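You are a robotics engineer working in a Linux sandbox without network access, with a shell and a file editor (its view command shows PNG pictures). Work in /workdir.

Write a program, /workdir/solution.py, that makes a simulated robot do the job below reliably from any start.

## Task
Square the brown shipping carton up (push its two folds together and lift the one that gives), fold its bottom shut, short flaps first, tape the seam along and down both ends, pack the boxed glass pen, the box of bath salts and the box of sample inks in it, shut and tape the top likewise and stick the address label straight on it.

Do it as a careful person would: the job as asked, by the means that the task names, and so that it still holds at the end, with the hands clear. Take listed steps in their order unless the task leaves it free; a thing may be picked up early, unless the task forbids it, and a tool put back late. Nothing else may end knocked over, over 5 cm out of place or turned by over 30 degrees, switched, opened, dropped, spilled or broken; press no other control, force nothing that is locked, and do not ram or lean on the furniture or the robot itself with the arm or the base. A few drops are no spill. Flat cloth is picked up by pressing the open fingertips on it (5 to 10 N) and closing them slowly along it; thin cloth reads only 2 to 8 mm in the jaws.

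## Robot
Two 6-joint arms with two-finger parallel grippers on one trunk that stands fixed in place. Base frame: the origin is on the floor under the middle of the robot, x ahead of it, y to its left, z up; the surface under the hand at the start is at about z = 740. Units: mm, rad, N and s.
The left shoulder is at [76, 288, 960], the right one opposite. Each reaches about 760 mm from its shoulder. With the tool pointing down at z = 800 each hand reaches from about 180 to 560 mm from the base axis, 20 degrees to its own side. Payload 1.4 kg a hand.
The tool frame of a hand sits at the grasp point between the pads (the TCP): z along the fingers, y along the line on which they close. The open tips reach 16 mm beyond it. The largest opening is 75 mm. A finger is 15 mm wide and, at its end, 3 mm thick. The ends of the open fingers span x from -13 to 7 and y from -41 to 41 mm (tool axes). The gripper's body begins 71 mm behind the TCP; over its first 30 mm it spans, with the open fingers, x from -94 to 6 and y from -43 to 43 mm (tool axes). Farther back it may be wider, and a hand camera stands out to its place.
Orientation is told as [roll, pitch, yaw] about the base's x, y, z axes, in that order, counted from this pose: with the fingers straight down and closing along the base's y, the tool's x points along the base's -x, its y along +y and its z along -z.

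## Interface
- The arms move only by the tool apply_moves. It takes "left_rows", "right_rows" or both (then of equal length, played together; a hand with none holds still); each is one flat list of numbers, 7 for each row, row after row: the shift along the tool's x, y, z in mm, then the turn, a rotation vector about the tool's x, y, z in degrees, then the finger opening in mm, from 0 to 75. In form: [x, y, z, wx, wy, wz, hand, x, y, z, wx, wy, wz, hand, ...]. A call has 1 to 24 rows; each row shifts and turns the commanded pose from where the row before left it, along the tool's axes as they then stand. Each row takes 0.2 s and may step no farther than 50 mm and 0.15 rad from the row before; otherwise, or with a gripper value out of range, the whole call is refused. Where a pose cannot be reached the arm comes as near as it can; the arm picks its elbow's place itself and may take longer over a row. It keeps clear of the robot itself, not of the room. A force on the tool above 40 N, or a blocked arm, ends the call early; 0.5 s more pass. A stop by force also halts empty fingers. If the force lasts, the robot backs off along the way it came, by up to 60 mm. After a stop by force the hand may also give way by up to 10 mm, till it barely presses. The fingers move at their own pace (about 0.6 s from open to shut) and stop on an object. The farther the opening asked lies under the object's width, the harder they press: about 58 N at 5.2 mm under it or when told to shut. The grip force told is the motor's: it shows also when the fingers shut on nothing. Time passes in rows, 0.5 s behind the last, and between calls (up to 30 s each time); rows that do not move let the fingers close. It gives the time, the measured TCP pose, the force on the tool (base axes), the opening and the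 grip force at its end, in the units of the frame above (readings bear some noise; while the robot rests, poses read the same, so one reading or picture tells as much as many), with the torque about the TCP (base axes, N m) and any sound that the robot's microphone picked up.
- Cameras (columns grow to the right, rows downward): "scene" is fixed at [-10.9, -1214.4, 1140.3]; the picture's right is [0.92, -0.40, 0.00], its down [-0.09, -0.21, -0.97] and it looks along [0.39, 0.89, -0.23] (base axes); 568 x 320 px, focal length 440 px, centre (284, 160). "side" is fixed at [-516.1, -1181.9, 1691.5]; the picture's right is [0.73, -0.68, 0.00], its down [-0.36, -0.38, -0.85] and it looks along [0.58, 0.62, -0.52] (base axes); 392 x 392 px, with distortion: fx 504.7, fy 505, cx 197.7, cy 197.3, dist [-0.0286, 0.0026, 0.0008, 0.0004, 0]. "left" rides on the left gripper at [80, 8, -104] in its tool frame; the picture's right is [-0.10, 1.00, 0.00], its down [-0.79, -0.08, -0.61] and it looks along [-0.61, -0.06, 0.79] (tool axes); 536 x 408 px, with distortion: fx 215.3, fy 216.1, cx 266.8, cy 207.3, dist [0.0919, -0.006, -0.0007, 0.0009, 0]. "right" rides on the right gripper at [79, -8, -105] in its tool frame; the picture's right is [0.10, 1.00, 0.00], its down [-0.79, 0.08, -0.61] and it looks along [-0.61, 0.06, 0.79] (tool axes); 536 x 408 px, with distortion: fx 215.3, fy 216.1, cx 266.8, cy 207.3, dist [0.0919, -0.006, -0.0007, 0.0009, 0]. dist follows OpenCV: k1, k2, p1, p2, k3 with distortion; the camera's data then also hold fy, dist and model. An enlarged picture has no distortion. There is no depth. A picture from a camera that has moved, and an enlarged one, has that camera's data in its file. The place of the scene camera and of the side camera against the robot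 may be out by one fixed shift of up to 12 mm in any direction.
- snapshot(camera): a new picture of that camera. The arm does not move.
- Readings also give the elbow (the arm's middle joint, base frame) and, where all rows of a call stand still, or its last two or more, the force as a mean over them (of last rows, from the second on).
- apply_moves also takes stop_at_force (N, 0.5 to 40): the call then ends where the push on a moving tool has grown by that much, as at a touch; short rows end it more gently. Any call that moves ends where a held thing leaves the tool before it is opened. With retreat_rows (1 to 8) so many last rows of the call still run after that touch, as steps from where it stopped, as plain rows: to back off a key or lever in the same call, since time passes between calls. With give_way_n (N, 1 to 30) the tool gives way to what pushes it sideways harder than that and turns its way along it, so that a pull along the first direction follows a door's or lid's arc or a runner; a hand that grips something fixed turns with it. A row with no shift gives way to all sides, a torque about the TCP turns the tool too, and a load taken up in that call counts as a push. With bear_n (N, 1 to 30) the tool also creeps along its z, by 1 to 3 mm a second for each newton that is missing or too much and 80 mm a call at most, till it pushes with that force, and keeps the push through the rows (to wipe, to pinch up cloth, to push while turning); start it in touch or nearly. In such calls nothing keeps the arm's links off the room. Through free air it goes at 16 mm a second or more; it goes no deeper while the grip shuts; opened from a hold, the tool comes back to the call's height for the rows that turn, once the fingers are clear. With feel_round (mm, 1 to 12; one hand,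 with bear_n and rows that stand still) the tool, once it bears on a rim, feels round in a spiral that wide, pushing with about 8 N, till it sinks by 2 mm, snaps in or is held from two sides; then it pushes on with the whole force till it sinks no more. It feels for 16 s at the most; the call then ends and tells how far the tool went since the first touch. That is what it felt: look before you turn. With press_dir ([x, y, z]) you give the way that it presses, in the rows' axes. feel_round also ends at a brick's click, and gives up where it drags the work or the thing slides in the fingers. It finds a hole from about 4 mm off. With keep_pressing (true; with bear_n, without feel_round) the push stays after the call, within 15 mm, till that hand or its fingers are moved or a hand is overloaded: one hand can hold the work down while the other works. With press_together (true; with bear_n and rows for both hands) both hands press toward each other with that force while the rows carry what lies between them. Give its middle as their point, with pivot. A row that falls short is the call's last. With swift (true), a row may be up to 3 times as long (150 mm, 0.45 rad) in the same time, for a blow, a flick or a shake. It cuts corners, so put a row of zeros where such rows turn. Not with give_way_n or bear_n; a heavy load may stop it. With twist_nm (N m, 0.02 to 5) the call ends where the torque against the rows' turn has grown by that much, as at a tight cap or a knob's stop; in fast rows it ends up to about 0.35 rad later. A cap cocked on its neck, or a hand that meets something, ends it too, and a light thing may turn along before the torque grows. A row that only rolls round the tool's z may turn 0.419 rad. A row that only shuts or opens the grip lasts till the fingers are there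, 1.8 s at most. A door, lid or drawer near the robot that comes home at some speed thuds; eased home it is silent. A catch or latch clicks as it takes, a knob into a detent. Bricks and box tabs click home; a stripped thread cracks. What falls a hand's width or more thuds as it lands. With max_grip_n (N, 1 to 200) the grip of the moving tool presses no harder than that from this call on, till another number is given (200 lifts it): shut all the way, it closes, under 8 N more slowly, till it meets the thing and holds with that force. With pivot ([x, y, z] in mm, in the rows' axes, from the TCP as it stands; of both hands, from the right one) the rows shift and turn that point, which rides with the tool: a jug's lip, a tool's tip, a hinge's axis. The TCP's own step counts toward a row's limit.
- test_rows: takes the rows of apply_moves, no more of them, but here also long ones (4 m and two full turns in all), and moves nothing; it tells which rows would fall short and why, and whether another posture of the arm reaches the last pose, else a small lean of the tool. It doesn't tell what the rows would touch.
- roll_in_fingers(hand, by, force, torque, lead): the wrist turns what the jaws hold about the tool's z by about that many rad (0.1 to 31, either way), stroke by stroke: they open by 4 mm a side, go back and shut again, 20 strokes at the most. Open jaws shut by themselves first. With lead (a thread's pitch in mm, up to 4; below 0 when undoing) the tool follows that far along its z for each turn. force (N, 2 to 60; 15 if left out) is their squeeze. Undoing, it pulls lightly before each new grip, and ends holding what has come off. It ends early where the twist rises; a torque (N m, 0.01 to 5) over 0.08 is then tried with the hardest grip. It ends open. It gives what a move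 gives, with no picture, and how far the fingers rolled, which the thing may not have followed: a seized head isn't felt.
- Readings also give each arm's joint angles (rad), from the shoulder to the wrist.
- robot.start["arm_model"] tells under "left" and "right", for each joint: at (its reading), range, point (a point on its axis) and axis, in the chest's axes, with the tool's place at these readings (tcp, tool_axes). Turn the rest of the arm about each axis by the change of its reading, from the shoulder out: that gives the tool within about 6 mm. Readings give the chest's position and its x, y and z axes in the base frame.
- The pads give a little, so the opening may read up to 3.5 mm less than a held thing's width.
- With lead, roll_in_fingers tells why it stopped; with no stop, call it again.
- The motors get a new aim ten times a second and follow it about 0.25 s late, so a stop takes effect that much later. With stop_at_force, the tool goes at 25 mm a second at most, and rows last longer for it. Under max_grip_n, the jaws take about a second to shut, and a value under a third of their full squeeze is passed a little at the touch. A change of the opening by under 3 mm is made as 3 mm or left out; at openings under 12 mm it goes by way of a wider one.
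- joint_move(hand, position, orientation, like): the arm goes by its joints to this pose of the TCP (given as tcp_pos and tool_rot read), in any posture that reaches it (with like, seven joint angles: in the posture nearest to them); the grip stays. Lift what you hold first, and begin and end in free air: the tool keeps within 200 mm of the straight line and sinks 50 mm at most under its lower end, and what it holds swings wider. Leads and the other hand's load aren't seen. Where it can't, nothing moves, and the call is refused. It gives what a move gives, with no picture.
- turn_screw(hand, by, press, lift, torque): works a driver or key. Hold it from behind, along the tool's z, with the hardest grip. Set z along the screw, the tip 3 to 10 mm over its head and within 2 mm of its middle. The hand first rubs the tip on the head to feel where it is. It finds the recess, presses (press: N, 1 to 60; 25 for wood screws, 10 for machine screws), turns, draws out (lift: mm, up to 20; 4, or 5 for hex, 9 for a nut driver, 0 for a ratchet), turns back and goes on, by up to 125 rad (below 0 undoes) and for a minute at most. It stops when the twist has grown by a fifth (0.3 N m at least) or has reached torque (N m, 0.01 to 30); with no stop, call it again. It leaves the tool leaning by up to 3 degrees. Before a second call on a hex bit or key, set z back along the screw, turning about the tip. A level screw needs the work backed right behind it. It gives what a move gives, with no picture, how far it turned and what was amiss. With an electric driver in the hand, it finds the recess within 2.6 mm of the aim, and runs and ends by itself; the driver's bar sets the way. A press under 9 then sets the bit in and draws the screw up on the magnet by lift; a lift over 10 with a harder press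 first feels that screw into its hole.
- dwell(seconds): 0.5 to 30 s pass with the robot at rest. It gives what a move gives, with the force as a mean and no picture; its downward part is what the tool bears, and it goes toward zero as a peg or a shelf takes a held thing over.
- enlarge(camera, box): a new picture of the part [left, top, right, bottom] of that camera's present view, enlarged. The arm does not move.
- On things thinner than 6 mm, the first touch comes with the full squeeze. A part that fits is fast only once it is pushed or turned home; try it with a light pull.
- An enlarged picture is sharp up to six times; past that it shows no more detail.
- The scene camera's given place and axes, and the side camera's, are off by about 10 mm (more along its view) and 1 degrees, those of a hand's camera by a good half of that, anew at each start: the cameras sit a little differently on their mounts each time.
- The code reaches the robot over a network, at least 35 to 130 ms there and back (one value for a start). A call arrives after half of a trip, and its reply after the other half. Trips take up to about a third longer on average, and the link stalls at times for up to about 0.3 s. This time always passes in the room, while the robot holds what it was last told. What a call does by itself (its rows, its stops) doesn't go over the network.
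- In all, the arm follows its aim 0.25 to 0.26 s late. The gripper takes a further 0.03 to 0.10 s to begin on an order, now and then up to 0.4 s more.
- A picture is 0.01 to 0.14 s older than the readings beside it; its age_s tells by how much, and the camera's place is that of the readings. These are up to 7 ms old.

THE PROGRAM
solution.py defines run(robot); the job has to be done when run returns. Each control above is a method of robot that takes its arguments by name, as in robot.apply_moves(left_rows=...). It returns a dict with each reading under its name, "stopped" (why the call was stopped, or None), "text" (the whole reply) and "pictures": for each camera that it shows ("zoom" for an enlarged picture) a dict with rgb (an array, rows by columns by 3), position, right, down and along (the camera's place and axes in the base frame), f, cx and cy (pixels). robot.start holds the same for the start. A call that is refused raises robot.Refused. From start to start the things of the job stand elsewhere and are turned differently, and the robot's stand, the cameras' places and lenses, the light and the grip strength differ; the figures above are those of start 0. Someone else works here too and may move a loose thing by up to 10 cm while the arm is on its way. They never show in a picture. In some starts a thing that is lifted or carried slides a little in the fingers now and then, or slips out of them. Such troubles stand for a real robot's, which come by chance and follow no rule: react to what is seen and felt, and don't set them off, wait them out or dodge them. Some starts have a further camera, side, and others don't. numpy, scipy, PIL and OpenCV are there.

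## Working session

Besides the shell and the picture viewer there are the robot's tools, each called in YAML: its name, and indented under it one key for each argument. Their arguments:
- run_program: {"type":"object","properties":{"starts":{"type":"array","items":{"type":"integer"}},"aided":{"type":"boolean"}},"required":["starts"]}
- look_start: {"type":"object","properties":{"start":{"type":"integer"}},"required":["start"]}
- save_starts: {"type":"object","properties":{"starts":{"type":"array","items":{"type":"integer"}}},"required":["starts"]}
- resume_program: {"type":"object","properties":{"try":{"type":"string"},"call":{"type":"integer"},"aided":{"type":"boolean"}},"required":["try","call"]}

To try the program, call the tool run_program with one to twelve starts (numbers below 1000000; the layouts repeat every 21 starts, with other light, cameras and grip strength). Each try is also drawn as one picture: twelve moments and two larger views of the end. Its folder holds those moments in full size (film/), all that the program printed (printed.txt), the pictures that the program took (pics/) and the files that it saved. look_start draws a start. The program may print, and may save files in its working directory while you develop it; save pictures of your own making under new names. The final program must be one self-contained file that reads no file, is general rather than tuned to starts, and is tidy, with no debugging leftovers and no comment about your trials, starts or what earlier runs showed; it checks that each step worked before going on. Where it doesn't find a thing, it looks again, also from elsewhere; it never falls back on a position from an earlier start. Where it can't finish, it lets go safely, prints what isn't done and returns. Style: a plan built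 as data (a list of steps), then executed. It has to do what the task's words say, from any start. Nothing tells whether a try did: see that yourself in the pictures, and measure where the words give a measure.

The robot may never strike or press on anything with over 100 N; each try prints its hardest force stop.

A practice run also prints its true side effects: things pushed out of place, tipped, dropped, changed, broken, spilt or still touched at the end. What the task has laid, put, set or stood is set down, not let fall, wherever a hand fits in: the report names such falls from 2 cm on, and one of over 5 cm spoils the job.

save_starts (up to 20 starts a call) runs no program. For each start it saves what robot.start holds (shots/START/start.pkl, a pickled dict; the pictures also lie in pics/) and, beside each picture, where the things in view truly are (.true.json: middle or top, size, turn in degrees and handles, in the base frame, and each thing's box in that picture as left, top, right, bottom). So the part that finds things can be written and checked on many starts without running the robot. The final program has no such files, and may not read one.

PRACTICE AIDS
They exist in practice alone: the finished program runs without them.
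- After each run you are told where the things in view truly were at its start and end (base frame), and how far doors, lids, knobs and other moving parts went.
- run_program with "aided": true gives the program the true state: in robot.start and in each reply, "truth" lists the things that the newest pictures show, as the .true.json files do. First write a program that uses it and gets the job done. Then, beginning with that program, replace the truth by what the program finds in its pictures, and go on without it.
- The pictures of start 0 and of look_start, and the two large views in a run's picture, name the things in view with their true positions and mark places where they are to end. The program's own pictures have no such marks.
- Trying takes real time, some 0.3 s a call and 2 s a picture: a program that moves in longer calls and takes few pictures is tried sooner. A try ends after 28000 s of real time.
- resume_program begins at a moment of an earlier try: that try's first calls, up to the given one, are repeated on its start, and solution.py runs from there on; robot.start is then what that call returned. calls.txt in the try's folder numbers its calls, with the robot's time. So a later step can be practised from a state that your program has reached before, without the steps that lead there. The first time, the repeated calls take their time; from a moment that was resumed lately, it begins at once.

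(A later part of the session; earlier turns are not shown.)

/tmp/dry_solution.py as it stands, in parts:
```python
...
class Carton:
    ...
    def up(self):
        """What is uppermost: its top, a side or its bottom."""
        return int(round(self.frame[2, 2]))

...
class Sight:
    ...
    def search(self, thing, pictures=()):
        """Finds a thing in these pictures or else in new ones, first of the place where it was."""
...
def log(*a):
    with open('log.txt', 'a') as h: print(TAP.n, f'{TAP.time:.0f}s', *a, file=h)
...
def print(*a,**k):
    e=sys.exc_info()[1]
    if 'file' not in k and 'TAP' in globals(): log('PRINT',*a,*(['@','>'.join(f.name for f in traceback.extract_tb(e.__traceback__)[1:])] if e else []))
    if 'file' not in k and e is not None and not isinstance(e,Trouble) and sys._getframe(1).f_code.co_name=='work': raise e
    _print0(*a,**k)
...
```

```bash
cd /workdir && cat > tools/foldstat.py <<'EOF'
import re,sys,glob,numpy as np
for f in sorted(glob.glob('runs/0[89]*/log.txt')+glob.glob('runs/1*/log.txt')):
    if int(f.split('/')[1][:3])<int(sys.argv[1]): continue
    step=None; rows=[]
    for l in open(f):
        m=re.search(r'STEP (\d+)',l)
        if m: step=int(m.group(1))
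        if '. arrived' in l: rows=[]
        m=re.search(r'\. (borne|folded) ([\d.]+) .*?l\[([^\]]*)\] r\[([^\]]*)\] \| \[([^\]]*)\] up(\S+) c(\S+) (\S+) (\S+)',l)
        if not m: continue
        L,R=(np.array(m.group(k).split(),float) for k in (3,4)); site=np.array(m.group(5).split(','),float)
        rows.append((float(m.group(2)),np.linalg.norm(L),np.linalg.norm(R),*site))
        if m.group(1)=='folded':
            a=np.array(rows); k=np.argmax(a[:,1:3].max(axis=1))
            print(f.split('/')[1],'s',step,'n',len(rows),'end',m.group(2),'maxlag l %.0f r %.0f at %.1f'%(a[:,1].max(),a[:,2].max(),a[k,0]),'endlag %.0f %.0f'%tuple(a[-1,1:3]),'moved %.0f'%np.linalg.norm(a[:,3:5]-a[0,3:5],axis=1).max(),m.group(8),m.group(9))
EOF
python3 tools/foldstat.py 85 | awk '$3==11||$3==18||$3==12||$3==19' 
```

```text
085_start17 s 11 n 44 end 14.0 maxlag l 13 r 5 at 12.2 endlag 10 1 moved 3 [90,90,87,90] [1,0,0,0]
085_start17 s 18 n 33 end 12.0 maxlag l 8 r 7 at 4.9 endlag 5 5 moved 0 [90,90,90,90] [90,90,90,90]
085_start18 s 11 n 32 end 12.0 maxlag l 8 r 8 at 9.8 endlag 4 3 moved 5 [90,90,89,90] [1,0,1,0]
085_start18 s 12 n 57 end 9.0 maxlag l 18 r 32 at 5.9 endlag 2 25 moved 20 [90,90,90,90] [2,0,2,0]
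085_start19 s 11 n 43 end 13.0 maxlag l 12 r 4 at 5.8 endlag 3 3 moved 7 [90,90,88,91] [0,0,1,0]
085_start21 s 11 n 39 end 13.0 maxlag l 9 r 5 at 10.3 endlag 4 4 moved 4 [90,90,88,90] [1,0,0,1]
085_start21 s 18 n 41 end 13.0 maxlag l 21 r 11 at 9.4 endlag 3 2 moved 11 [90,90,90,90] [87,90,90,90]
085_start35 s 11 n 36 end 13.0 maxlag l 8 r 6 at 10.3 endlag 2 4 moved 5 [90,91,90,90] [1,0,0,0]
085_start35 s 12 n 52 end 9.0 maxlag l 17 r 16 at 6.3 endlag 2 4 moved 15 [90,91,90,90] [1,0,6,0]
085_start36 s 11 n 42 end 12.0 maxlag l 9 r 6 at 8.9 endlag 4 5 moved 3 [90,90,87,90] [2,0,0,0]
085_start36 s 18 n 48 end 12.0 maxlag l 45 r 7 at 12.0 endlag 45 5 moved 0 [90,90,90,90] [45,90,90,90]
085_start36 s 18 n 24 end 8.0 maxlag l 6 r 6 at 5.3 endlag 3 5 moved 0 [90,90,90,90] [87,90,90,90]
086_start24 s 11 n 38 end 12.0 maxlag l 11 r 6 at 9.8 endlag 5 3 moved 8 [90,91,90,91] [0,0,2,0]
086_start24 s 18 n 38 end 12.0 maxlag l 9 r 6 at 4.9 endlag 4 4 moved 0 [90,90,90,90] [86,91,90,91]
086_start25 s 11 n 39 end 13.0 maxlag l 8 r 9 at 1.3 endlag 5 2 moved 5 [90,90,88,90] [0,0,2,0]
086_start25 s 18 n 47 end 12.0 maxlag l 10 r 6 at 9.3 endlag 4 5 moved 0 [90,90,90,90] [90,90,90,90]
086_start38 s 11 n 46 end 14.0 maxlag l 14 r 6 at 10.9 endlag 10 3 moved 5 [90,91,88,90] [1,0,0,0]
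086_start38 s 18 n 34 end 13.0 maxlag l 8 r 7 at 8.5 endlag 2 5 moved 0 [90,90,90,90] [90,90,90,90]
086_start39 s 11 n 36 end 12.0 maxlag l 12 r 8 at 10.7 endlag 7 2 moved 4 [90,92,90,91] [0,0,1,0]
086_start39 s 18 n 42 end 12.0 maxlag l 13 r 7 at 11.1 endlag 9 6 moved 4 [90,90,90,90] [90,91,90,90]
086_start40 s 11 n 36 end 13.0 maxlag l 9 r 5 at 12.6 endlag 6 3 moved 3 [90,91,90,90] [1,0,1,0]
086_start40 s 18 n 32 end 12.0 maxlag l 6 r 6 at 8.0 endlag 3 4 moved 1 [90,90,90,90] [90,91,90,91]
086_start56 s 11 n 35 end 12.0 maxlag l 8 r 6 at 11.1 endlag 7 4 moved 5 [90,92,90,90] [1,0,1,1]
086_start56 s 18 n 35 end 13.0 maxlag l 9 r 6 at 12.1 endlag 3 5 moved 2 [90,90,90,90] [90,90,90,90]
087_start26 s 11 n 42 end 13.0 maxlag l 18 r 12 at 9.9 endlag 7 6 moved 7 [90,91,87,91] [2,0,0,0]
087_start26 s 18 n 36 end 13.0 maxlag l 8 r 6 at 5.8 endlag 4 5 moved 0 [90,90,90,90] [90,90,90,90]
087_start27 s 11 n 38 end 12.0 maxlag l 10 r 7 at 9.8 endlag 5 3 moved 3 [90,91,89,90] [1,0,1,-1]
087_start27 s 18 n 39 end 12.0 maxlag l 10 r 7 at 10.7 endlag 8 5 moved 0 [90,90,90,90] [90,92,90,92]
087_start28 s 11 n 34 end 13.0 maxlag l 8 r 9 at 0.9 endlag 3 4 moved 9 [90,90,89,90] [0,0,1,0]
087_start28 s 18 n 34 end 13.0 maxlag l 8 r 7 at 10.8 endlag 1 6 moved 0 [90,90,90,90] [90,90,90,90]
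087_start30 s 11 n 51 end 12.0 maxlag l 44 r 14 at 9.8 endlag 20 11 moved 12 [90,90,82,91] [-4,0,8,1]
087_start30 s 18 n 43 end 13.0 maxlag l 13 r 7 at 10.8 endlag 8 7 moved 1 [90,90,90,90] [89,92,90,91]
087_start31 s 11 n 44 end 12.0 maxlag l 15 r 6 at 11.1 endlag 10 4 moved 3 [90,90,90,90] [3,0,0,0]
087_start31 s 18 n 48 end 13.0 maxlag l 19 r 7 at 12.1 endlag 12 6 moved 1 [90,90,90,90] [90,90,90,90]
087_start33 s 11 n 42 end 13.0 maxlag l 9 r 4 at 11.7 endlag 4 3 moved 4 [90,90,90,91] [2,0,0,0]
087_start33 s 18 n 47 end 13.0 maxlag l 51 r 8 at 13.0 endlag 51 4 moved 1 [90,90,90,90] [24,90,90,90]
087_start33 s 18 n 26 end 9.0 maxlag l 7 r 5 at 7.6 endlag 6 4 moved 0 [90,90,90,90] [90,90,90,90]
089_start42 s 11 n 39 end 13.0 maxlag l 9 r 6 at 9.9 endlag 1 4 moved 5 [90,90,87,90] [1,0,0,1]
089_start42 s 18 n 35 end 13.0 maxlag l 9 r 5 at 6.3 endlag 5 3 moved 1 [90,90,90,90] [88,90,90,90]
089_start44 s 11 n 40 end 13.0 maxlag l 10 r 6 at 11.7 endlag 3 3 moved 7 [90,90,88,90] [0,0,1,1]
089_start44 s 18 n 36 end 13.0 maxlag l 7 r 5 at 6.7 endlag 4 5 moved 0 [90,90,90,90] [86,91,90,91]
089_start47 s 11 n 36 end 12.0 maxlag l 12 r 10 at 10.7 endlag 4 2 moved 5 [90,92,88,91] [0,0,1,0]
089_start47 s 18 n 32 end 12.0 maxlag l 9 r 6 at 5.8 endlag 2 5 moved 1 [90,90,90,90] [88,90,90,90]
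089_start57 s 11 n 39 end 12.0 maxlag l 14 r 7 at 11.6 endlag 14 3 moved 4 [90,90,88,90] [3,0,-2,0]
089_start57 s 18 n 47 end 14.0 maxlag l 10 r 7 at 6.1 endlag 3 5 moved 0 [90,90,90,90] [88,92,90,91]
089_start61 s 11 n 45 end 13.0 maxlag l 11 r 5 at 12.6 endlag 2 3 moved 4 [90,90,88,90] [0,0,1,1]
089_start61 s 18 n 47 end 12.0 maxlag l 10 r 6 at 11.6 endlag 4 4 moved 1 [90,90,90,90] [90,90,90,90]
097_start101 s 11 n 35 end 12.0 maxlag l 7 r 7 at 0.9 endlag 3 4 moved 6 [90,90,90,90] [2,0,1,0]
097_start101 s 18 n 44 end 13.0 maxlag l 11 r 9 at 12.6 endlag 6 7 moved 3 [90,90,90,90] [90,90,90,90]
097_start103 s 11 n 40 end 12.0 maxlag l 7 r 6 at 9.8 endlag 2 4 moved 3 [90,90,87,90] [1,0,1,0]
097_start103 s 18 n 35 end 13.0 maxlag l 10 r 7 at 9.0 endlag 6 5 moved 0 [90,90,90,90] [90,91,90,92]
097_start65 s 11 n 44 end 14.0 maxlag l 13 r 10 at 12.2 endlag 8 5 moved 8 [90,91,86,90] [1,0,0,0]
097_start65 s 18 n 39 end 13.0 maxlag l 10 r 6 at 10.8 endlag 4 5 moved 0 [90,90,90,90] [88,92,90,92]
097_start80 s 11 n 39 end 12.0 maxlag l 11 r 6 at 6.2 endlag 6 3 moved 4 [90,92,90,91] [2,0,1,0]
097_start80 s 18 n 38 end 13.0 maxlag l 14 r 8 at 9.9 endlag 10 6 moved 0 [90,90,90,90] [90,90,90,90]
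097_start82 s 11 n 45 end 13.0 maxlag l 9 r 6 at 13.0 endlag 2 4 moved 5 [90,90,86,90] [1,0,1,1]
097_start82 s 18 n 44 end 14.0 maxlag l 10 r 7 at 9.6 endlag 5 5 moved 2 [90,90,90,90] [90,90,90,90]
101_start105 s 11 n 37 end 13.0 maxlag l 7 r 6 at 5.8 endlag 5 4 moved 4 [90,90,90,90] [2,0,2,1]
101_start105 s 18 n 35 end 13.0 maxlag l 9 r 9 at 5.8 endlag 5 7 moved 0 [90,90,90,90] [90,90,90,90]
101_start107 s 11 n 54 end 12.0 maxlag l 39 r 20 at 12.0 endlag 35 20 moved 23 [90,93,31,91] [18,0,-2,0]
101_start107 s 11 n 31 end 9.0 maxlag l 10 r 5 at 9.0 endlag 4 4 moved 1 [90,93,85,92] [7,0,0,0]
101_start112 s 11 n 42 end 14.0 maxlag l 9 r 7 at 12.2 endlag 1 5 moved 11 [90,91,89,94] [1,0,2,0]
101_start112 s 18 n 38 end 13.0 maxlag l 8 r 7 at 9.0 endlag 2 4 moved 0 [90,90,90,90] [90,90,90,91]
101_start122 s 11 n 41 end 13.0 maxlag l 12 r 7 at 5.4 endlag 4 4 moved 4 [90,90,88,90] [2,0,1,1]
101_start122 s 18 n 37 end 13.0 maxlag l 10 r 9 at 11.7 endlag 6 7 moved 2 [90,90,90,90] [90,90,90,90]
101_start124 s 11 n 46 end 13.0 maxlag l 10 r 4 at 5.4 endlag 2 3 moved 4 [90,90,88,90] [3,0,-1,1]
101_start124 s 18 n 37 end 12.0 maxlag l 9 r 7 at 4.9 endlag 6 6 moved 0 [90,90,90,90] [90,90,90,90]
101_start99 s 11 n 39 end 13.0 maxlag l 8 r 6 at 8.5 endlag 3 4 moved 4 [90,90,85,90] [0,0,1,0]
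101_start99 s 18 n 40 end 13.0 maxlag l 8 r 5 at 4.0 endlag 3 3 moved 0 [90,90,90,90] [90,90,90,90]
```

```bash
cd /workdir && python3 tools/foldstat.py 85 | awk '$3==10||$3==17' 
```

```text
085_start17 s 10 n 26 end 9.0 maxlag l 7 r 8 at 6.3 endlag 4 4 moved 0 [0,147,0,148] [0,0,1,0]
085_start17 s 17 n 28 end 9.0 maxlag l 11 r 6 at 6.8 endlag 4 4 moved 0 [90,90,90,90] [0,149,0,145]
085_start18 s 10 n 36 end 9.0 maxlag l 10 r 7 at 8.1 endlag 3 5 moved 1 [0,149,0,144] [0,0,1,0]
085_start19 s 10 n 32 end 9.0 maxlag l 11 r 9 at 5.9 endlag 5 3 moved 12 [-2,128,-2,148] [1,0,1,0]
085_start19 s 10 n 22 end 4.0 maxlag l 12 r 4 at 0.0 endlag 8 2 moved 5 [-1,139,-1,150] [1,0,1,0]
085_start21 s 10 n 27 end 9.0 maxlag l 7 r 8 at 1.4 endlag 2 3 moved 1 [-1,149,-1,144] [0,0,0,1]
085_start21 s 17 n 29 end 9.0 maxlag l 9 r 5 at 9.0 endlag 6 4 moved 1 [90,90,89,90] [1,146,0,137]
085_start35 s 10 n 32 end 9.0 maxlag l 10 r 8 at 8.1 endlag 3 3 moved 1 [0,150,0,142] [0,0,1,0]
085_start36 s 10 n 28 end 9.0 maxlag l 8 r 8 at 0.9 endlag 5 4 moved 1 [0,145,0,145] [1,0,0,0]
085_start36 s 17 n 28 end 9.0 maxlag l 9 r 8 at 6.8 endlag 5 4 moved 0 [90,90,90,90] [1,148,0,147]
086_start24 s 10 n 27 end 9.0 maxlag l 8 r 6 at 8.6 endlag 3 4 moved 1 [0,151,0,147] [0,0,1,0]
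086_start24 s 17 n 26 end 9.0 maxlag l 9 r 6 at 6.3 endlag 4 3 moved 0 [90,90,90,90] [0,151,1,148]
086_start25 s 10 n 27 end 9.0 maxlag l 9 r 8 at 8.6 endlag 3 4 moved 1 [0,149,0,141] [1,0,1,0]
086_start25 s 17 n 26 end 9.0 maxlag l 9 r 5 at 6.8 endlag 3 3 moved 0 [90,90,90,90] [1,148,1,141]
086_start38 s 10 n 26 end 9.0 maxlag l 8 r 6 at 6.8 endlag 4 4 moved 2 [0,150,0,146] [0,0,1,0]
086_start38 s 17 n 30 end 9.0 maxlag l 9 r 7 at 7.2 endlag 4 3 moved 0 [90,90,90,90] [0,150,0,147]
086_start39 s 10 n 27 end 9.0 maxlag l 9 r 6 at 6.8 endlag 3 6 moved 1 [0,151,0,144] [0,0,1,0]
086_start39 s 17 n 26 end 9.0 maxlag l 8 r 5 at 6.3 endlag 1 5 moved 0 [90,90,90,90] [0,150,1,146]
086_start40 s 10 n 26 end 9.0 maxlag l 9 r 5 at 6.3 endlag 4 5 moved 2 [0,150,0,146] [0,0,0,0]
086_start40 s 17 n 29 end 9.0 maxlag l 8 r 8 at 6.3 endlag 4 4 moved 0 [90,90,90,90] [1,150,0,149]
086_start56 s 10 n 25 end 9.0 maxlag l 8 r 9 at 6.3 endlag 4 4 moved 0 [0,152,0,142] [0,0,1,1]
086_start56 s 17 n 27 end 9.0 maxlag l 9 r 5 at 6.3 endlag 3 3 moved 0 [90,90,90,90] [1,149,0,145]
087_start26 s 10 n 29 end 9.0 maxlag l 9 r 8 at 6.3 endlag 1 5 moved 3 [0,151,0,144] [1,0,1,0]
087_start26 s 17 n 35 end 9.0 maxlag l 8 r 7 at 8.6 endlag 3 2 moved 0 [90,90,90,90] [0,147,1,148]
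087_start27 s 10 n 27 end 9.0 maxlag l 8 r 7 at 6.8 endlag 2 4 moved 0 [0,150,0,148] [0,0,1,-1]
087_start27 s 17 n 29 end 9.0 maxlag l 9 r 5 at 6.3 endlag 4 5 moved 0 [90,90,90,90] [1,151,0,151]
087_start28 s 10 n 28 end 9.0 maxlag l 8 r 10 at 1.4 endlag 4 4 moved 2 [-1,146,-1,150] [0,0,0,0]
087_start28 s 17 n 28 end 9.0 maxlag l 7 r 7 at 0.9 endlag 2 5 moved 0 [90,90,90,90] [0,150,0,146]
087_start30 s 10 n 30 end 9.0 maxlag l 8 r 10 at 8.6 endlag 3 3 moved 2 [0,146,0,150] [0,0,1,1]
087_start30 s 17 n 30 end 8.0 maxlag l 8 r 5 at 1.3 endlag 4 3 moved 0 [90,90,90,90] [0,151,0,149]
087_start31 s 10 n 40 end 9.0 maxlag l 15 r 6 at 7.2 endlag 2 3 moved 1 [0,149,0,142] [1,0,0,0]
087_start31 s 17 n 26 end 9.0 maxlag l 10 r 7 at 6.8 endlag 4 3 moved 0 [90,90,90,90] [1,146,0,146]
087_start33 s 10 n 39 end 9.0 maxlag l 10 r 10 at 1.4 endlag 2 2 moved 6 [0,139,0,150] [1,0,1,0]
087_start33 s 17 n 26 end 9.0 maxlag l 9 r 6 at 6.8 endlag 4 6 moved 0 [90,90,90,90] [1,146,1,149]
089_start42 s 10 n 27 end 9.0 maxlag l 7 r 9 at 7.2 endlag 4 2 moved 4 [0,140,0,148] [1,0,0,1]
089_start42 s 17 n 25 end 9.0 maxlag l 9 r 6 at 7.2 endlag 6 3 moved 0 [90,90,90,90] [1,147,0,140]
089_start44 s 10 n 26 end 9.0 maxlag l 7 r 9 at 7.2 endlag 4 5 moved 4 [-2,140,-2,146] [0,0,0,1]
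089_start44 s 17 n 27 end 9.0 maxlag l 9 r 6 at 6.8 endlag 3 5 moved 0 [90,90,90,90] [0,151,1,146]
089_start47 s 10 n 25 end 9.0 maxlag l 7 r 6 at 7.2 endlag 3 3 moved 1 [0,151,0,144] [0,0,0,0]
089_start47 s 17 n 27 end 9.0 maxlag l 8 r 8 at 0.9 endlag 4 2 moved 0 [90,90,90,90] [0,148,1,148]
089_start57 s 10 n 26 end 9.0 maxlag l 7 r 6 at 5.9 endlag 2 2 moved 1 [0,147,0,141] [0,0,1,0]
089_start57 s 17 n 29 end 9.0 maxlag l 9 r 7 at 6.8 endlag 3 6 moved 0 [90,90,90,90] [1,153,0,143]
089_start59 s 10 n 49 end 9.0 maxlag l 27 r 46 at 9.0 endlag 24 45 moved 11 [1,2,-5,0] [-4,0,1,0]
089_start61 s 10 n 27 end 9.0 maxlag l 8 r 5 at 5.9 endlag 1 1 moved 2 [0,144,0,144] [0,0,0,1]
089_start61 s 17 n 26 end 9.0 maxlag l 9 r 6 at 6.3 endlag 2 3 moved 0 [90,90,90,90] [1,149,0,147]
090_start59 s 10 n 25 end 9.0 maxlag l 7 r 10 at 7.6 endlag 3 2 moved 1 [-2,149,-2,146] [0,0,1,0]
091_start59 s 10 n 29 end 9.0 maxlag l 9 r 11 at 8.1 endlag 4 3 moved 2 [-2,150,-2,148] [1,0,1,0]
097_start101 s 10 n 32 end 9.0 maxlag l 9 r 7 at 6.3 endlag 3 2 moved 1 [0,149,0,145] [1,0,0,0]
097_start101 s 17 n 27 end 9.0 maxlag l 8 r 6 at 7.2 endlag 2 4 moved 0 [90,90,90,90] [0,149,0,145]
097_start103 s 10 n 33 end 9.0 maxlag l 12 r 8 at 6.8 endlag 2 4 moved 1 [0,147,0,147] [0,0,1,0]
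097_start103 s 10 n 39 end 8.0 maxlag l 10 r 12 at 0.9 endlag 1 3 moved 1 [0,142,0,145] [0,0,1,0]
097_start103 s 17 n 30 end 9.0 maxlag l 7 r 6 at 6.3 endlag 4 4 moved 0 [90,90,90,90] [0,148,0,151]
097_start65 s 10 n 28 end 9.0 maxlag l 9 r 7 at 6.8 endlag 2 4 moved 0 [0,150,0,142] [0,0,0,0]
097_start65 s 17 n 34 end 9.0 maxlag l 10 r 9 at 6.3 endlag 3 5 moved 0 [90,90,90,90] [1,148,0,151]
097_start80 s 10 n 30 end 9.0 maxlag l 9 r 5 at 6.8 endlag 2 5 moved 1 [0,152,0,147] [1,0,1,0]
097_start80 s 17 n 28 end 9.0 maxlag l 8 r 8 at 6.8 endlag 3 4 moved 0 [90,90,90,90] [1,149,0,149]
097_start82 s 10 n 25 end 9.0 maxlag l 8 r 6 at 5.4 endlag 3 2 moved 1 [0,138,0,150] [0,0,0,1]
097_start82 s 17 n 27 end 9.0 maxlag l 8 r 6 at 6.8 endlag 1 2 moved 0 [90,90,90,90] [0,141,1,142]
101_start105 s 10 n 25 end 9.0 maxlag l 6 r 7 at 9.0 endlag 3 6 moved 1 [0,146,0,148] [1,0,0,1]
101_start105 s 17 n 26 end 9.0 maxlag l 12 r 6 at 7.2 endlag 2 3 moved 0 [90,90,90,90] [1,147,1,145]
101_start107 s 10 n 25 end 9.0 maxlag l 7 r 7 at 6.8 endlag 2 6 moved 2 [0,155,0,142] [1,0,0,0]
101_start107 s 17 n 11 end 1.3 maxlag l 24 r 17 at 1.4 endlag 23 15 moved 0 [90,90,90,90] [4,2,0,3]
101_start107 s 17 n 14 end 1.3 maxlag l 24 r 18 at 1.4 endlag 24 17 moved 1 [90,90,90,90] [4,2,0,3]
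101_start107 s 17 n 13 end 1.3 maxlag l 26 r 18 at 1.4 endlag 25 18 moved 0 [90,90,90,90] [4,2,0,2]
101_start107 s 17 n 12 end 1.3 maxlag l 24 r 17 at 1.4 endlag 24 17 moved 0 [90,90,90,90] [4,2,0,3]
101_start107 s 17 n 14 end 1.3 maxlag l 24 r 17 at 1.4 endlag 24 17 moved 0 [90,90,90,90] [4,2,0,3]
101_start112 s 10 n 28 end 9.0 maxlag l 9 r 4 at 0.0 endlag 6 2 moved 2 [-2,146,-2,154] [0,0,1,0]
101_start112 s 17 n 26 end 9.0 maxlag l 10 r 7 at 6.3 endlag 4 5 moved 0 [90,90,90,90] [0,149,0,150]
101_start122 s 10 n 29 end 9.0 maxlag l 10 r 9 at 6.8 endlag 4 1 moved 3 [0,147,0,148] [1,0,2,1]
101_start122 s 17 n 29 end 9.0 maxlag l 8 r 8 at 6.3 endlag 2 2 moved 0 [90,90,90,90] [-1,147,0,147]
101_start124 s 10 n 26 end 9.0 maxlag l 7 r 8 at 6.3 endlag 4 6 moved 1 [0,149,0,146] [0,0,0,1]
101_start124 s 17 n 27 end 9.0 maxlag l 9 r 8 at 6.3 endlag 4 1 moved 0 [90,90,90,90] [0,143,1,147]
101_start99 s 10 n 28 end 9.0 maxlag l 7 r 5 at 6.3 endlag 3 2 moved 1 [0,149,0,143] [0,0,1,0]
101_start99 s 17 n 26 end 9.0 maxlag l 8 r 4 at 6.3 endlag 3 4 moved 0 [90,90,90,90] [-1,149,1,147]
```

```bash
cd /workdir && for x in "085_start36 18" "087_start33 18" "087_start30 11" "087_start31 18" "087_start26 11"; do set -- $x; echo "=== $x"; awk -v s="STEP $2 " 'index($0,s){on=1} on&&/borne|folded/{print} on&&/folded/{exit}' runs/$1/log.txt | awk '$5>=7.5 && $5<=13' | sed -e 's/ up-*1.00//' -e 's/\] \[[-0-9., ]*\] l\[/] l[/' -e 's/ r\[[^]]*\]//' -e 's/\. borne//' | cut -c1-130 | tail -32 | head -24; done
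```

```text
=== 085_start36 18
898 1515s    7.6 [-3.2, -1.7, -1.7] l[ 0.7  2.  -7.1] | [445.3, -172.0, 28.5] c89.9 [90,90,90,90] [8,90,90,90]
899 1516s    8.0 [-5.8, -3.0, -2.4] l[ 0.8  2.1 -5.9] | [445.3, -172.0, 28.5] c89.9 [90,90,90,90] [14,90,90,90]
900 1517s    8.4 [-5.6, -3.0, -3.2] l[ 5.6  4.5 -3.5] | [445.3, -172.1, 28.5] c89.9 [90,90,90,90] [15,90,90,90]
901 1518s    8.9 [-5.9, -3.1, -4.4] l[ 5.2  4.1 -2.8] | [445.3, -172.0, 28.5] c89.9 [90,90,90,90] [24,90,90,90]
902 1519s    9.3 [-5.6, -2.9, -5.4] l[ 3.8  3.8 -4. ] | [445.3, -172.0, 28.5] c89.9 [90,90,90,90] [35,90,90,90]
903 1520s    9.8 [-5.0, -2.6, -6.3] l[-15.3  -5.3  -5.5] | [445.3, -172.0, 28.5] c89.9 [90,90,90,90] [60,90,90,90]
904 1521s    9.8 [-4.3, -2.3, -5.6] l[-17.1  -4.5  -6.9] | [445.3, -172.1, 28.5] c89.9 [90,90,90,90] [62,90,90,90]
905 1522s    9.8 [-3.5, -1.9, -4.7] l[-16.3  -4.8  -6.7] | [445.3, -172.1, 28.5] c89.9 [90,90,90,90] [62,90,90,90]
906 1523s    9.8 [-2.8, -1.5, -3.8] l[-14.3  -4.3  -5.8] | [445.3, -172.0, 28.5] c89.9 [90,90,90,90] [61,90,90,90]
907 1524s    10.2 [-1.7, -0.9, -3.0] l[-0.6  3.1 -0.6] | [445.3, -172.1, 28.5] c89.9 [90,90,90,90] [56,90,90,90]
908 1525s    10.7 [-1.1, -0.6, -2.5] l[7.1 2.  3.8] | [445.3, -172.0, 28.5] c89.9 [90,90,90,90] [55,90,90,90]
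909 1526s    10.7 [-1.2, -0.6, -2.9] l[6.7 2.8 4.2] | [445.3, -172.0, 28.5] c89.9 [90,90,90,90] [55,90,90,90]
910 1527s    10.7 [-1.4, -0.7, -3.4] l[6.9 3.1 3.6] | [445.3, -172.0, 28.5] c89.9 [90,90,90,90] [55,90,90,90]
911 1528s    10.7 [-1.5, -0.8, -3.8] l[7.6 3.7 2.9] | [445.3, -172.0, 28.5] c89.9 [90,90,90,90] [55,90,90,90]
912 1529s    11.1 [-1.0, -0.5, -3.8] l[15.3  6.9  5.4] | [445.3, -172.0, 28.5] c89.9 [90,90,90,90] [55,90,90,90]
913 1530s    11.1 [-1.1, -0.6, -4.4] l[14.8  7.5  4.8] | [445.3, -172.1, 28.5] c89.9 [90,90,90,90] [56,90,90,90]
914 1531s    11.1 [-1.3, -0.7, -5.0] l[13.7  7.2  4. ] | [445.3, -172.0, 28.5] c89.9 [90,90,90,90] [57,90,90,90]
915 1532s    11.1 [-1.4, -0.8, -5.5] l[13.   7.7  3. ] | [445.3, -172.0, 28.5] c89.9 [90,90,90,90] [58,90,90,90]
916 1533s    11.6 [-0.8, -0.4, -5.6] l[21.1  5.5  5.6] | [445.3, -172.0, 28.5] c89.9 [90,90,90,90] [59,90,90,90]
917 1534s    11.6 [-0.9, -0.4, -6.2] l[23.3  5.6  5.1] | [445.3, -172.0, 28.5] c89.9 [90,90,90,90] [59,90,90,90]
918 1535s    11.6 [-0.9, -0.5, -6.8] l[23.6  6.   4.1] | [445.3, -172.0, 28.5] c89.9 [90,90,90,90] [59,90,90,90]
919 1536s    11.6 [-1.0, -0.5, -7.3] l[24.4  6.8  1.4] | [445.3, -172.0, 28.5] c89.9 [90,90,90,90] [60,90,90,90]
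920 1537s    12.0 [-0.0, -0.0, -7.2] l[33.6 10.2  6. ] | [445.3, -172.1, 28.5] c89.9 [90,90,90,90] [57,90,90,90]
921 1538s    12.0 [-0.0, -0.0, -7.7] l[36.7 12.2  3.2] | [445.3, -172.0, 28.5] c89.9 [90,90,90,90] [54,90,90,90]
=== 087_start33 18
780 1300s    7.6 [-0.6, -0.5, 0.3] l[ 1.3  1.9 -2.6] | [468.6, -155.4, 38.5] c87.7 [90,90,90,90] [2,90,90,90]
781 1301s    8.1 [-1.1, -0.9, 0.1] l[ 2.7  3.  -1.7] | [468.6, -155.4, 38.5] c87.7 [90,90,90,90] [3,90,90,90]
782 1302s    8.5 [-3.7, -2.9, -1.3] l[ 1.4  1.  -0.7] | [468.6, -155.4, 38.5] c87.7 [90,90,90,90] [10,90,90,90]
783 1303s    9.0 [-6.0, -4.8, -2.6] l[-0.  -0.2 -1.8] | [468.6, -155.4, 38.5] c87.7 [90,90,90,90] [18,90,90,90]
784 1304s    9.4 [-6.0, -4.7, -3.8] l[-5.2 -2.5 -3.1] | [468.6, -155.4, 38.5] c87.7 [90,90,90,90] [28,90,90,90]
785 1305s    9.4 [-5.5, -4.4, -3.5] l[-4.8 -2.3 -3.1] | [468.6, -155.4, 38.5] c87.7 [90,90,90,90] [29,90,90,90]
786 1306s    9.4 [-5.1, -4.1, -3.2] l[-5.2 -2.2 -3.7] | [468.6, -155.4, 38.5] c87.7 [90,90,90,90] [29,90,90,90]
787 1307s    9.4 [-4.7, -3.7, -2.9] l[-5.2 -2.1 -3.5] | [468.6, -155.3, 38.5] c87.7 [90,90,90,90] [29,90,90,90]
788 1308s    9.9 [-4.2, -3.3, -3.6] l[-0.7  0.5 -0.7] | [468.6, -155.3, 38.5] c87.7 [90,90,90,90] [29,90,90,90]
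789 1309s    10.3 [-3.8, -3.0, -4.3] l[ 6.5  6.6 -3.4] | [468.6, -155.3, 38.5] c87.7 [90,90,90,90] [30,90,90,90]
790 1310s    10.8 [-3.6, -2.8, -5.1] l[ 7.9  8.1 -0.8] | [468.6, -155.3, 38.5] c87.7 [90,90,90,90] [35,90,90,90]
791 1311s    10.8 [-3.9, -3.1, -5.4] l[ 7.1  7.3 -3.4] | [468.6, -155.2, 38.5] c87.7 [90,90,90,90] [37,90,90,90]
792 1312s    11.2 [-3.4, -2.7, -6.0] l[12.3 10.1 -1.7] | [468.6, -155.3, 38.5] c87.7 [90,90,90,90] [38,90,90,90]
793 1313s    11.2 [-3.7, -2.9, -6.3] l[12.2 10.2 -2.8] | [468.6, -155.2, 38.5] c87.7 [90,90,90,90] [38,90,90,90]
794 1314s    11.7 [-2.9, -2.3, -6.6] l[17.3 12.1 -1.8] | [468.6, -155.2, 38.5] c87.7 [90,90,90,90] [42,90,90,90]
795 1316s    11.7 [-3.1, -2.5, -7.0] l[17.4 12.  -1.7] | [468.6, -155.2, 38.5] c87.7 [90,90,90,90] [42,90,90,90]
796 1316s    11.7 [-3.4, -2.7, -7.4] l[17.6 12.3 -2.8] | [468.6, -155.2, 38.5] c87.7 [90,90,90,90] [43,90,90,90]
797 1318s    12.1 [-2.3, -1.8, -7.8] l[23.9 18.5 -3.2] | [468.6, -155.2, 38.5] c87.7 [90,90,90,90] [42,90,90,90]
798 1318s    12.6 [-1.3, -1.0, -8.0] l[33.2 19.4  0.4] | [468.6, -155.2, 38.6] c87.7 [90,90,90,90] [36,90,90,90]
799 1320s    13.0 [-0.0, -0.0, -8.1] l[41.  25.3 -1.2] | [468.6, -155.2, 38.6] c87.7 [90,90,90,90] [25,90,90,90]
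801 1323s    13.0 [-0.0, -0.0, -8.0] l[40.9 25.5 -2.3] | [468.6, -155.2, 38.6] c87.7 [90,90,90,90] [25,90,90,90]
803 1327s    13.0 [-0.0, -0.0, -7.8] l[41.4 26.6 -4.2] | [468.6, -155.2, 38.6] c87.7 [90,90,90,90] [23,90,90,90]
804 1328s    13.0 [-0.0, -0.0, -7.5] l[41.8 27.8 -6.8] | [468.6, -155.2, 38.5] c87.7 [90,90,90,90] [24,90,90,90]
805 1329s    13.0 [-0.0, -0.0, -7.0] l[42.  27.7 -6.7] | [468.6, -155.2, 38.5] c87.7 [90,90,90,90] [24,90,90,90]
=== 087_start30 11
314 579s    7.6 [-3.2, -2.8, -0.1] l[ 1.3  2.3 -6.6] | [485.1, -137.4, 43.9] c88.7 [90,90,9,91] [2,0,1,1]
315 580s    8.0 [-5.5, -4.8, -0.9] l[ 3.4  3.7 -6.4] | [484.8, -137.4, 43.8] c88.7 [90,90,13,91] [2,0,1,1]
316 581s    8.4 [-5.8, -5.1, -2.1] l[ 6.   5.4 -3.3] | [483.8, -138.5, 43.8] c88.7 [90,90,15,91] [3,0,0,1]
317 582s    8.9 [-6.2, -5.5, -3.6] l[ 5.2  4.  -3.4] | [483.5, -138.8, 43.8] c88.7 [90,90,25,91] [3,0,-1,1]
318 583s    9.3 [-6.0, -5.3, -5.0] l[ 3.7  0.3 -5. ] | [482.7, -139.7, 43.7] c88.7 [90,90,38,91] [4,0,-2,1]
319 584s    9.8 [-5.4, -4.7, -6.2] l[-39.2 -17.8  -7.6] | [486.8, -135.7, 43.7] c88.7 [90,90,64,91] [0,0,3,1]
320 585s    9.8 [-3.7, -3.2, -4.5] l[-35.6 -15.3  -9.9] | [487.8, -134.7, 43.8] c88.7 [90,90,66,91] [-1,0,4,1]
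321 586s    9.8 [-2.1, -1.8, -2.9] l[-30.8 -12.   -5.4] | [489.7, -132.9, 43.7] c88.7 [90,90,63,91] [-3,0,6,1]
322 587s    9.8 [-1.1, -1.0, -2.1] l[-26.5  -8.4   0.1] | [491.2, -131.4, 43.7] c88.8 [90,90,59,91] [-4,0,7,1]
323 588s    10.2 [-0.6, -0.5, -2.1] l[-19.   -4.8   7.5] | [491.8, -130.9, 43.7] c88.8 [90,90,55,91] [-4,0,8,1]
324 589s    10.2 [-0.4, -0.4, -2.3] l[-19.   -4.8   7.5] | [491.8, -130.9, 43.7] c88.7 [90,90,55,91] [-4,0,8,1]
325 590s    10.2 [-0.2, -0.2, -2.4] l[-17.8  -4.1   8.1] | [491.9, -130.9, 43.8] c88.7 [90,90,54,91] [-4,0,8,1]
326 591s    10.2 [-0.1, -0.1, -2.5] l[-18.1  -4.4   8. ] | [491.9, -130.8, 43.8] c88.7 [90,90,54,91] [-4,0,8,1]
327 592s    10.7 [0.3, 0.3, -1.8] l[-13.5  -3.4  10.9] | [492.0, -130.8, 43.8] c88.7 [90,90,56,91] [-4,0,8,1]
328 593s    11.1 [0.3, 0.3, -1.4] l[-11.5  -3.6  11.2] | [492.0, -130.8, 43.8] c88.7 [90,90,60,91] [-4,0,8,1]
329 594s    11.1 [0.2, 0.2, -1.9] l[-12.   -3.8  10.7] | [491.9, -130.8, 43.8] c88.7 [90,90,60,91] [-4,0,8,1]
330 595s    11.1 [0.1, 0.1, -2.4] l[-11.7  -3.4  10.8] | [492.0, -130.8, 43.8] c88.7 [90,90,60,91] [-4,0,8,1]
331 596s    11.1 [-0.0, -0.0, -3.0] l[-12.9  -4.1  11.2] | [492.0, -130.8, 43.8] c88.7 [90,90,60,91] [-4,0,8,1]
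332 597s    11.6 [-0.1, -0.0, -2.9] l[-13.8  -5.2  12.9] | [492.0, -130.9, 43.8] c88.7 [90,90,65,91] [-4,0,8,1]
333 598s    11.6 [-0.1, -0.1, -3.6] l[-14.2  -5.1  11.6] | [492.0, -131.0, 43.8] c88.7 [90,90,66,91] [-4,0,8,1]
334 599s    11.6 [-0.2, -0.2, -4.3] l[-15.1  -6.2   8.9] | [491.9, -130.9, 43.8] c88.7 [90,90,68,91] [-4,0,8,1]
335 600s    11.6 [-0.3, -0.2, -4.8] l[-15.2  -6.2   8.9] | [491.9, -130.9, 43.8] c88.7 [90,90,68,91] [-4,0,8,1]
336 601s    12.0 [-0.0, -0.0, -4.8] l[-16.7  -9.8  -2.3] | [491.9, -130.9, 43.8] c88.7 [90,90,82,91] [-4,0,8,1]
338 605s    12.0 [-0.0, -0.0, -4.7] l[-16.  -10.2  -1.8] | [491.9, -130.9, 43.8] c88.7 [90,90,82,91] [-4,0,8,1]
=== 087_start31 18
814 1391s    7.6 [0.1, 0.1, 0.6] l[0.2 1.8 1.2] | [454.1, -164.6, 39.1] c90.3 [90,90,90,90] [2,90,90,90]
815 1392s    8.1 [-0.4, -0.3, 0.4] l[0.6 1.9 1.6] | [454.1, -164.6, 39.1] c90.3 [90,90,90,90] [2,90,90,90]
816 1393s    8.5 [-2.8, -2.2, -0.7] l[-0.6  0.6  2.8] | [454.1, -164.6, 39.1] c90.3 [90,90,90,90] [8,90,90,90]
817 1394s    9.0 [-5.1, -4.1, -1.8] l[-1.7 -0.5  2.6] | [454.1, -164.5, 39.1] c90.3 [90,90,90,90] [15,90,90,90]
818 1395s    9.4 [-5.1, -4.1, -2.9] l[-4.2 -2.5  2.3] | [454.1, -164.5, 39.1] c90.3 [90,90,90,90] [25,90,90,90]
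819 1396s    9.9 [-4.8, -3.8, -3.8] l[-4.1 -2.6  1.1] | [454.1, -164.5, 39.1] c90.3 [90,90,90,90] [33,90,90,90]
820 1398s    10.3 [-4.2, -3.3, -4.5] l[-6.7 -1.5  0. ] | [454.1, -164.5, 39.1] c90.3 [90,90,90,90] [42,90,90,90]
821 1399s    10.8 [-3.4, -2.7, -4.9] l[-2.   1.3  0.2] | [454.1, -164.6, 39.1] c90.3 [90,90,90,90] [46,90,90,90]
822 1400s    11.2 [-2.8, -2.2, -5.2] l[ 2.9  4.9 -0.5] | [454.1, -164.6, 39.1] c90.3 [90,90,90,90] [50,90,90,90]
823 1401s    11.7 [-2.0, -1.6, -5.1] l[11.1  5.7  2.3] | [454.1, -164.5, 39.1] c90.3 [90,90,90,90] [52,90,90,90]
824 1402s    11.7 [-2.2, -1.8, -5.6] l[9.6 7.1 1.1] | [454.1, -164.5, 39.1] c90.3 [90,90,90,90] [52,90,90,90]
825 1403s    12.1 [-1.4, -1.2, -5.8] l[16.3  9.2  2.2] | [454.1, -164.5, 39.1] c90.3 [90,90,90,90] [55,90,90,90]
826 1404s    12.1 [-1.6, -1.3, -6.3] l[16.1  9.7  2.1] | [454.1, -164.5, 39.1] c90.3 [90,90,90,90] [56,90,90,90]
827 1405s    12.1 [-1.7, -1.4, -6.8] l[12.5  8.6 -0.2] | [454.1, -164.5, 39.1] c90.3 [90,90,90,90] [61,90,90,90]
828 1406s    12.6 [-0.9, -0.7, -6.7] l[11.2  8.   2.1] | [454.1, -164.6, 39.1] c90.3 [90,90,90,90] [69,90,90,90]
829 1407s    13.0 [-0.0, -0.0, -6.7] l[10.7  7.2 -1.2] | [454.1, -164.5, 39.1] c90.3 [90,90,90,90] [85,90,90,90]
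831 1411s    13.0 [-0.0, -0.0, -6.6] l[10.   6.8 -5.1] | [454.1, -164.5, 39.1] c90.3 [90,90,90,90] [90,90,90,90]
832 1412s    13.0 [-0.0, -0.0, -6.2] l[10.2  7.1 -4.7] | [454.1, -164.5, 39.1] c90.3 [90,90,90,90] [90,90,90,90]
833 1413s    13.0 [-0.0, -0.0, -5.9] l[10.   6.6 -5.2] | [454.1, -164.5, 39.1] c90.3 [90,90,90,90] [90,90,90,90]
834 1414s    13.0 [-0.0, -0.0, -5.5] l[10.2  6.5 -4.3] | [454.1, -164.5, 39.1] c90.3 [90,90,90,90] [90,90,90,90]
836 1418s    13.0 [-0.0, -0.0, -5.2] l[10.2  6.4 -4.2] | [454.0, -164.5, 39.1] c90.3 [90,90,90,90] [90,90,90,90]
837 1419s    13.0 [-0.0, -0.0, -4.9] l[10.5  6.2 -3.9] | [454.0, -164.5, 39.1] c90.3 [90,90,90,90] [90,90,90,90]
838 1420s    13.0 [-0.0, -0.0, -4.6] l[10.7  6.  -3.6] | [454.0, -164.5, 39.1] c90.3 [90,90,90,90] [90,90,90,90]
839 1421s    13.0 [-0.0, -0.0, -4.3] l[10.5  6.2 -3.9] | [454.0, -164.5, 39.1] c90.3 [90,90,90,90] [90,90,90,90]
=== 087_start26 11
305 569s    7.6 [-3.0, -2.4, -0.9] l[2.1 1.  0.1] | [429.6, -170.9, 39.8] c90.7 [90,91,8,90] [1,0,1,0]
306 570s    8.1 [-4.9, -4.0, -1.6] l[ 1.8  0.2 -1. ] | [429.7, -170.9, 39.8] c90.7 [90,91,14,90] [1,0,1,0]
307 571s    8.5 [-5.3, -4.2, -2.7] l[ 2.6  1.1 -0.3] | [429.5, -171.2, 39.8] c90.7 [90,91,19,91] [1,0,1,0]
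308 572s    9.0 [-5.7, -4.6, -3.9] l[-1.2 -2.4 -1.4] | [429.5, -171.3, 39.8] c90.7 [90,91,30,91] [1,0,1,0]
309 573s    9.4 [-5.1, -4.1, -4.6] l[-0.7 -1.4 -3. ] | [429.5, -171.2, 39.8] c90.7 [90,91,38,91] [1,0,1,0]
310 574s    9.9 [-4.5, -3.7, -5.2] l[-16.1  -4.9  -4.8] | [429.5, -171.3, 39.8] c90.7 [90,91,54,91] [1,0,1,0]
311 575s    9.9 [-3.7, -2.9, -4.4] l[-16.9  -4.3  -4.8] | [429.6, -170.9, 39.8] c90.7 [90,91,55,91] [1,0,1,0]
312 576s    9.9 [-2.8, -2.2, -3.5] l[-15.5  -3.3  -5.6] | [429.6, -170.9, 39.8] c90.7 [90,91,55,91] [1,0,1,0]
313 577s    9.9 [-1.9, -1.6, -2.6] l[-10.1  -2.4  -4. ] | [429.8, -170.9, 39.9] c90.7 [90,91,52,91] [1,0,1,0]
314 578s    10.3 [-1.2, -1.0, -2.1] l[4.  2.5 1.6] | [430.4, -170.3, 39.8] c90.7 [90,91,47,91] [0,0,2,0]
315 579s    10.8 [-1.1, -0.9, -2.5] l[8.9 2.9 6.2] | [430.5, -170.3, 39.9] c90.7 [90,91,48,91] [0,0,2,0]
316 580s    10.8 [-1.5, -1.2, -3.1] l[8.2 3.4 1.8] | [430.5, -170.3, 39.9] c90.7 [90,91,50,91] [0,0,2,0]
317 581s    10.8 [-1.7, -1.4, -3.5] l[6.2 3.4 1.6] | [430.5, -170.4, 39.9] c90.7 [90,91,51,91] [0,0,2,0]
318 582s    11.2 [-1.4, -1.2, -3.8] l[7.8 5.2 2.4] | [430.4, -170.4, 39.8] c90.7 [90,91,56,91] [0,0,2,0]
319 583s    11.2 [-1.6, -1.3, -4.2] l[6.8 4.6 2.7] | [430.4, -170.4, 39.8] c90.7 [90,91,56,91] [0,0,2,0]
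320 584s    11.2 [-1.8, -1.5, -4.7] l[4.7 6.2 0.3] | [430.4, -170.3, 39.8] c90.7 [90,91,58,91] [0,0,2,0]
321 585s    11.7 [-1.3, -1.0, -4.6] l[7.8 4.  1.2] | [430.3, -170.5, 39.8] c90.7 [90,91,63,91] [0,0,1,0]
322 586s    12.1 [-0.8, -0.7, -4.5] l[7.6 3.4 0.6] | [429.9, -170.8, 39.9] c90.7 [90,91,72,91] [1,0,1,0]
323 587s    12.6 [-0.4, -0.3, -4.3] l[8.  3.7 2.5] | [429.9, -170.9, 39.9] c90.7 [90,91,77,91] [1,0,1,0]
324 588s    13.0 [-0.0, -0.0, -4.2] l[7.5 3.2 2.7] | [429.3, -171.4, 39.9] c90.7 [90,91,84,91] [1,0,0,0]
326 592s    13.0 [-0.0, -0.0, -4.4] l[7.1 3.4 1.4] | [429.3, -171.4, 39.9] c90.7 [90,91,85,91] [2,0,0,0]
328 596s    13.0 [-0.0, -0.0, -4.5] l[7.1 3.4 1.4] | [429.3, -171.4, 39.9] c90.7 [90,91,85,91] [2,0,0,0]
330 599s    13.0 [-0.0, -0.0, -4.6] l[7.4 3.6 0.2] | [429.3, -171.4, 39.9] c90.7 [90,91,86,91] [2,0,0,0]
331 602s   . folded 13.0 l[6.5 2.9 0.2] | [429.3, -171.4, 39.9] c90.7 [90,91,87,91] [2,0,0,0]
```

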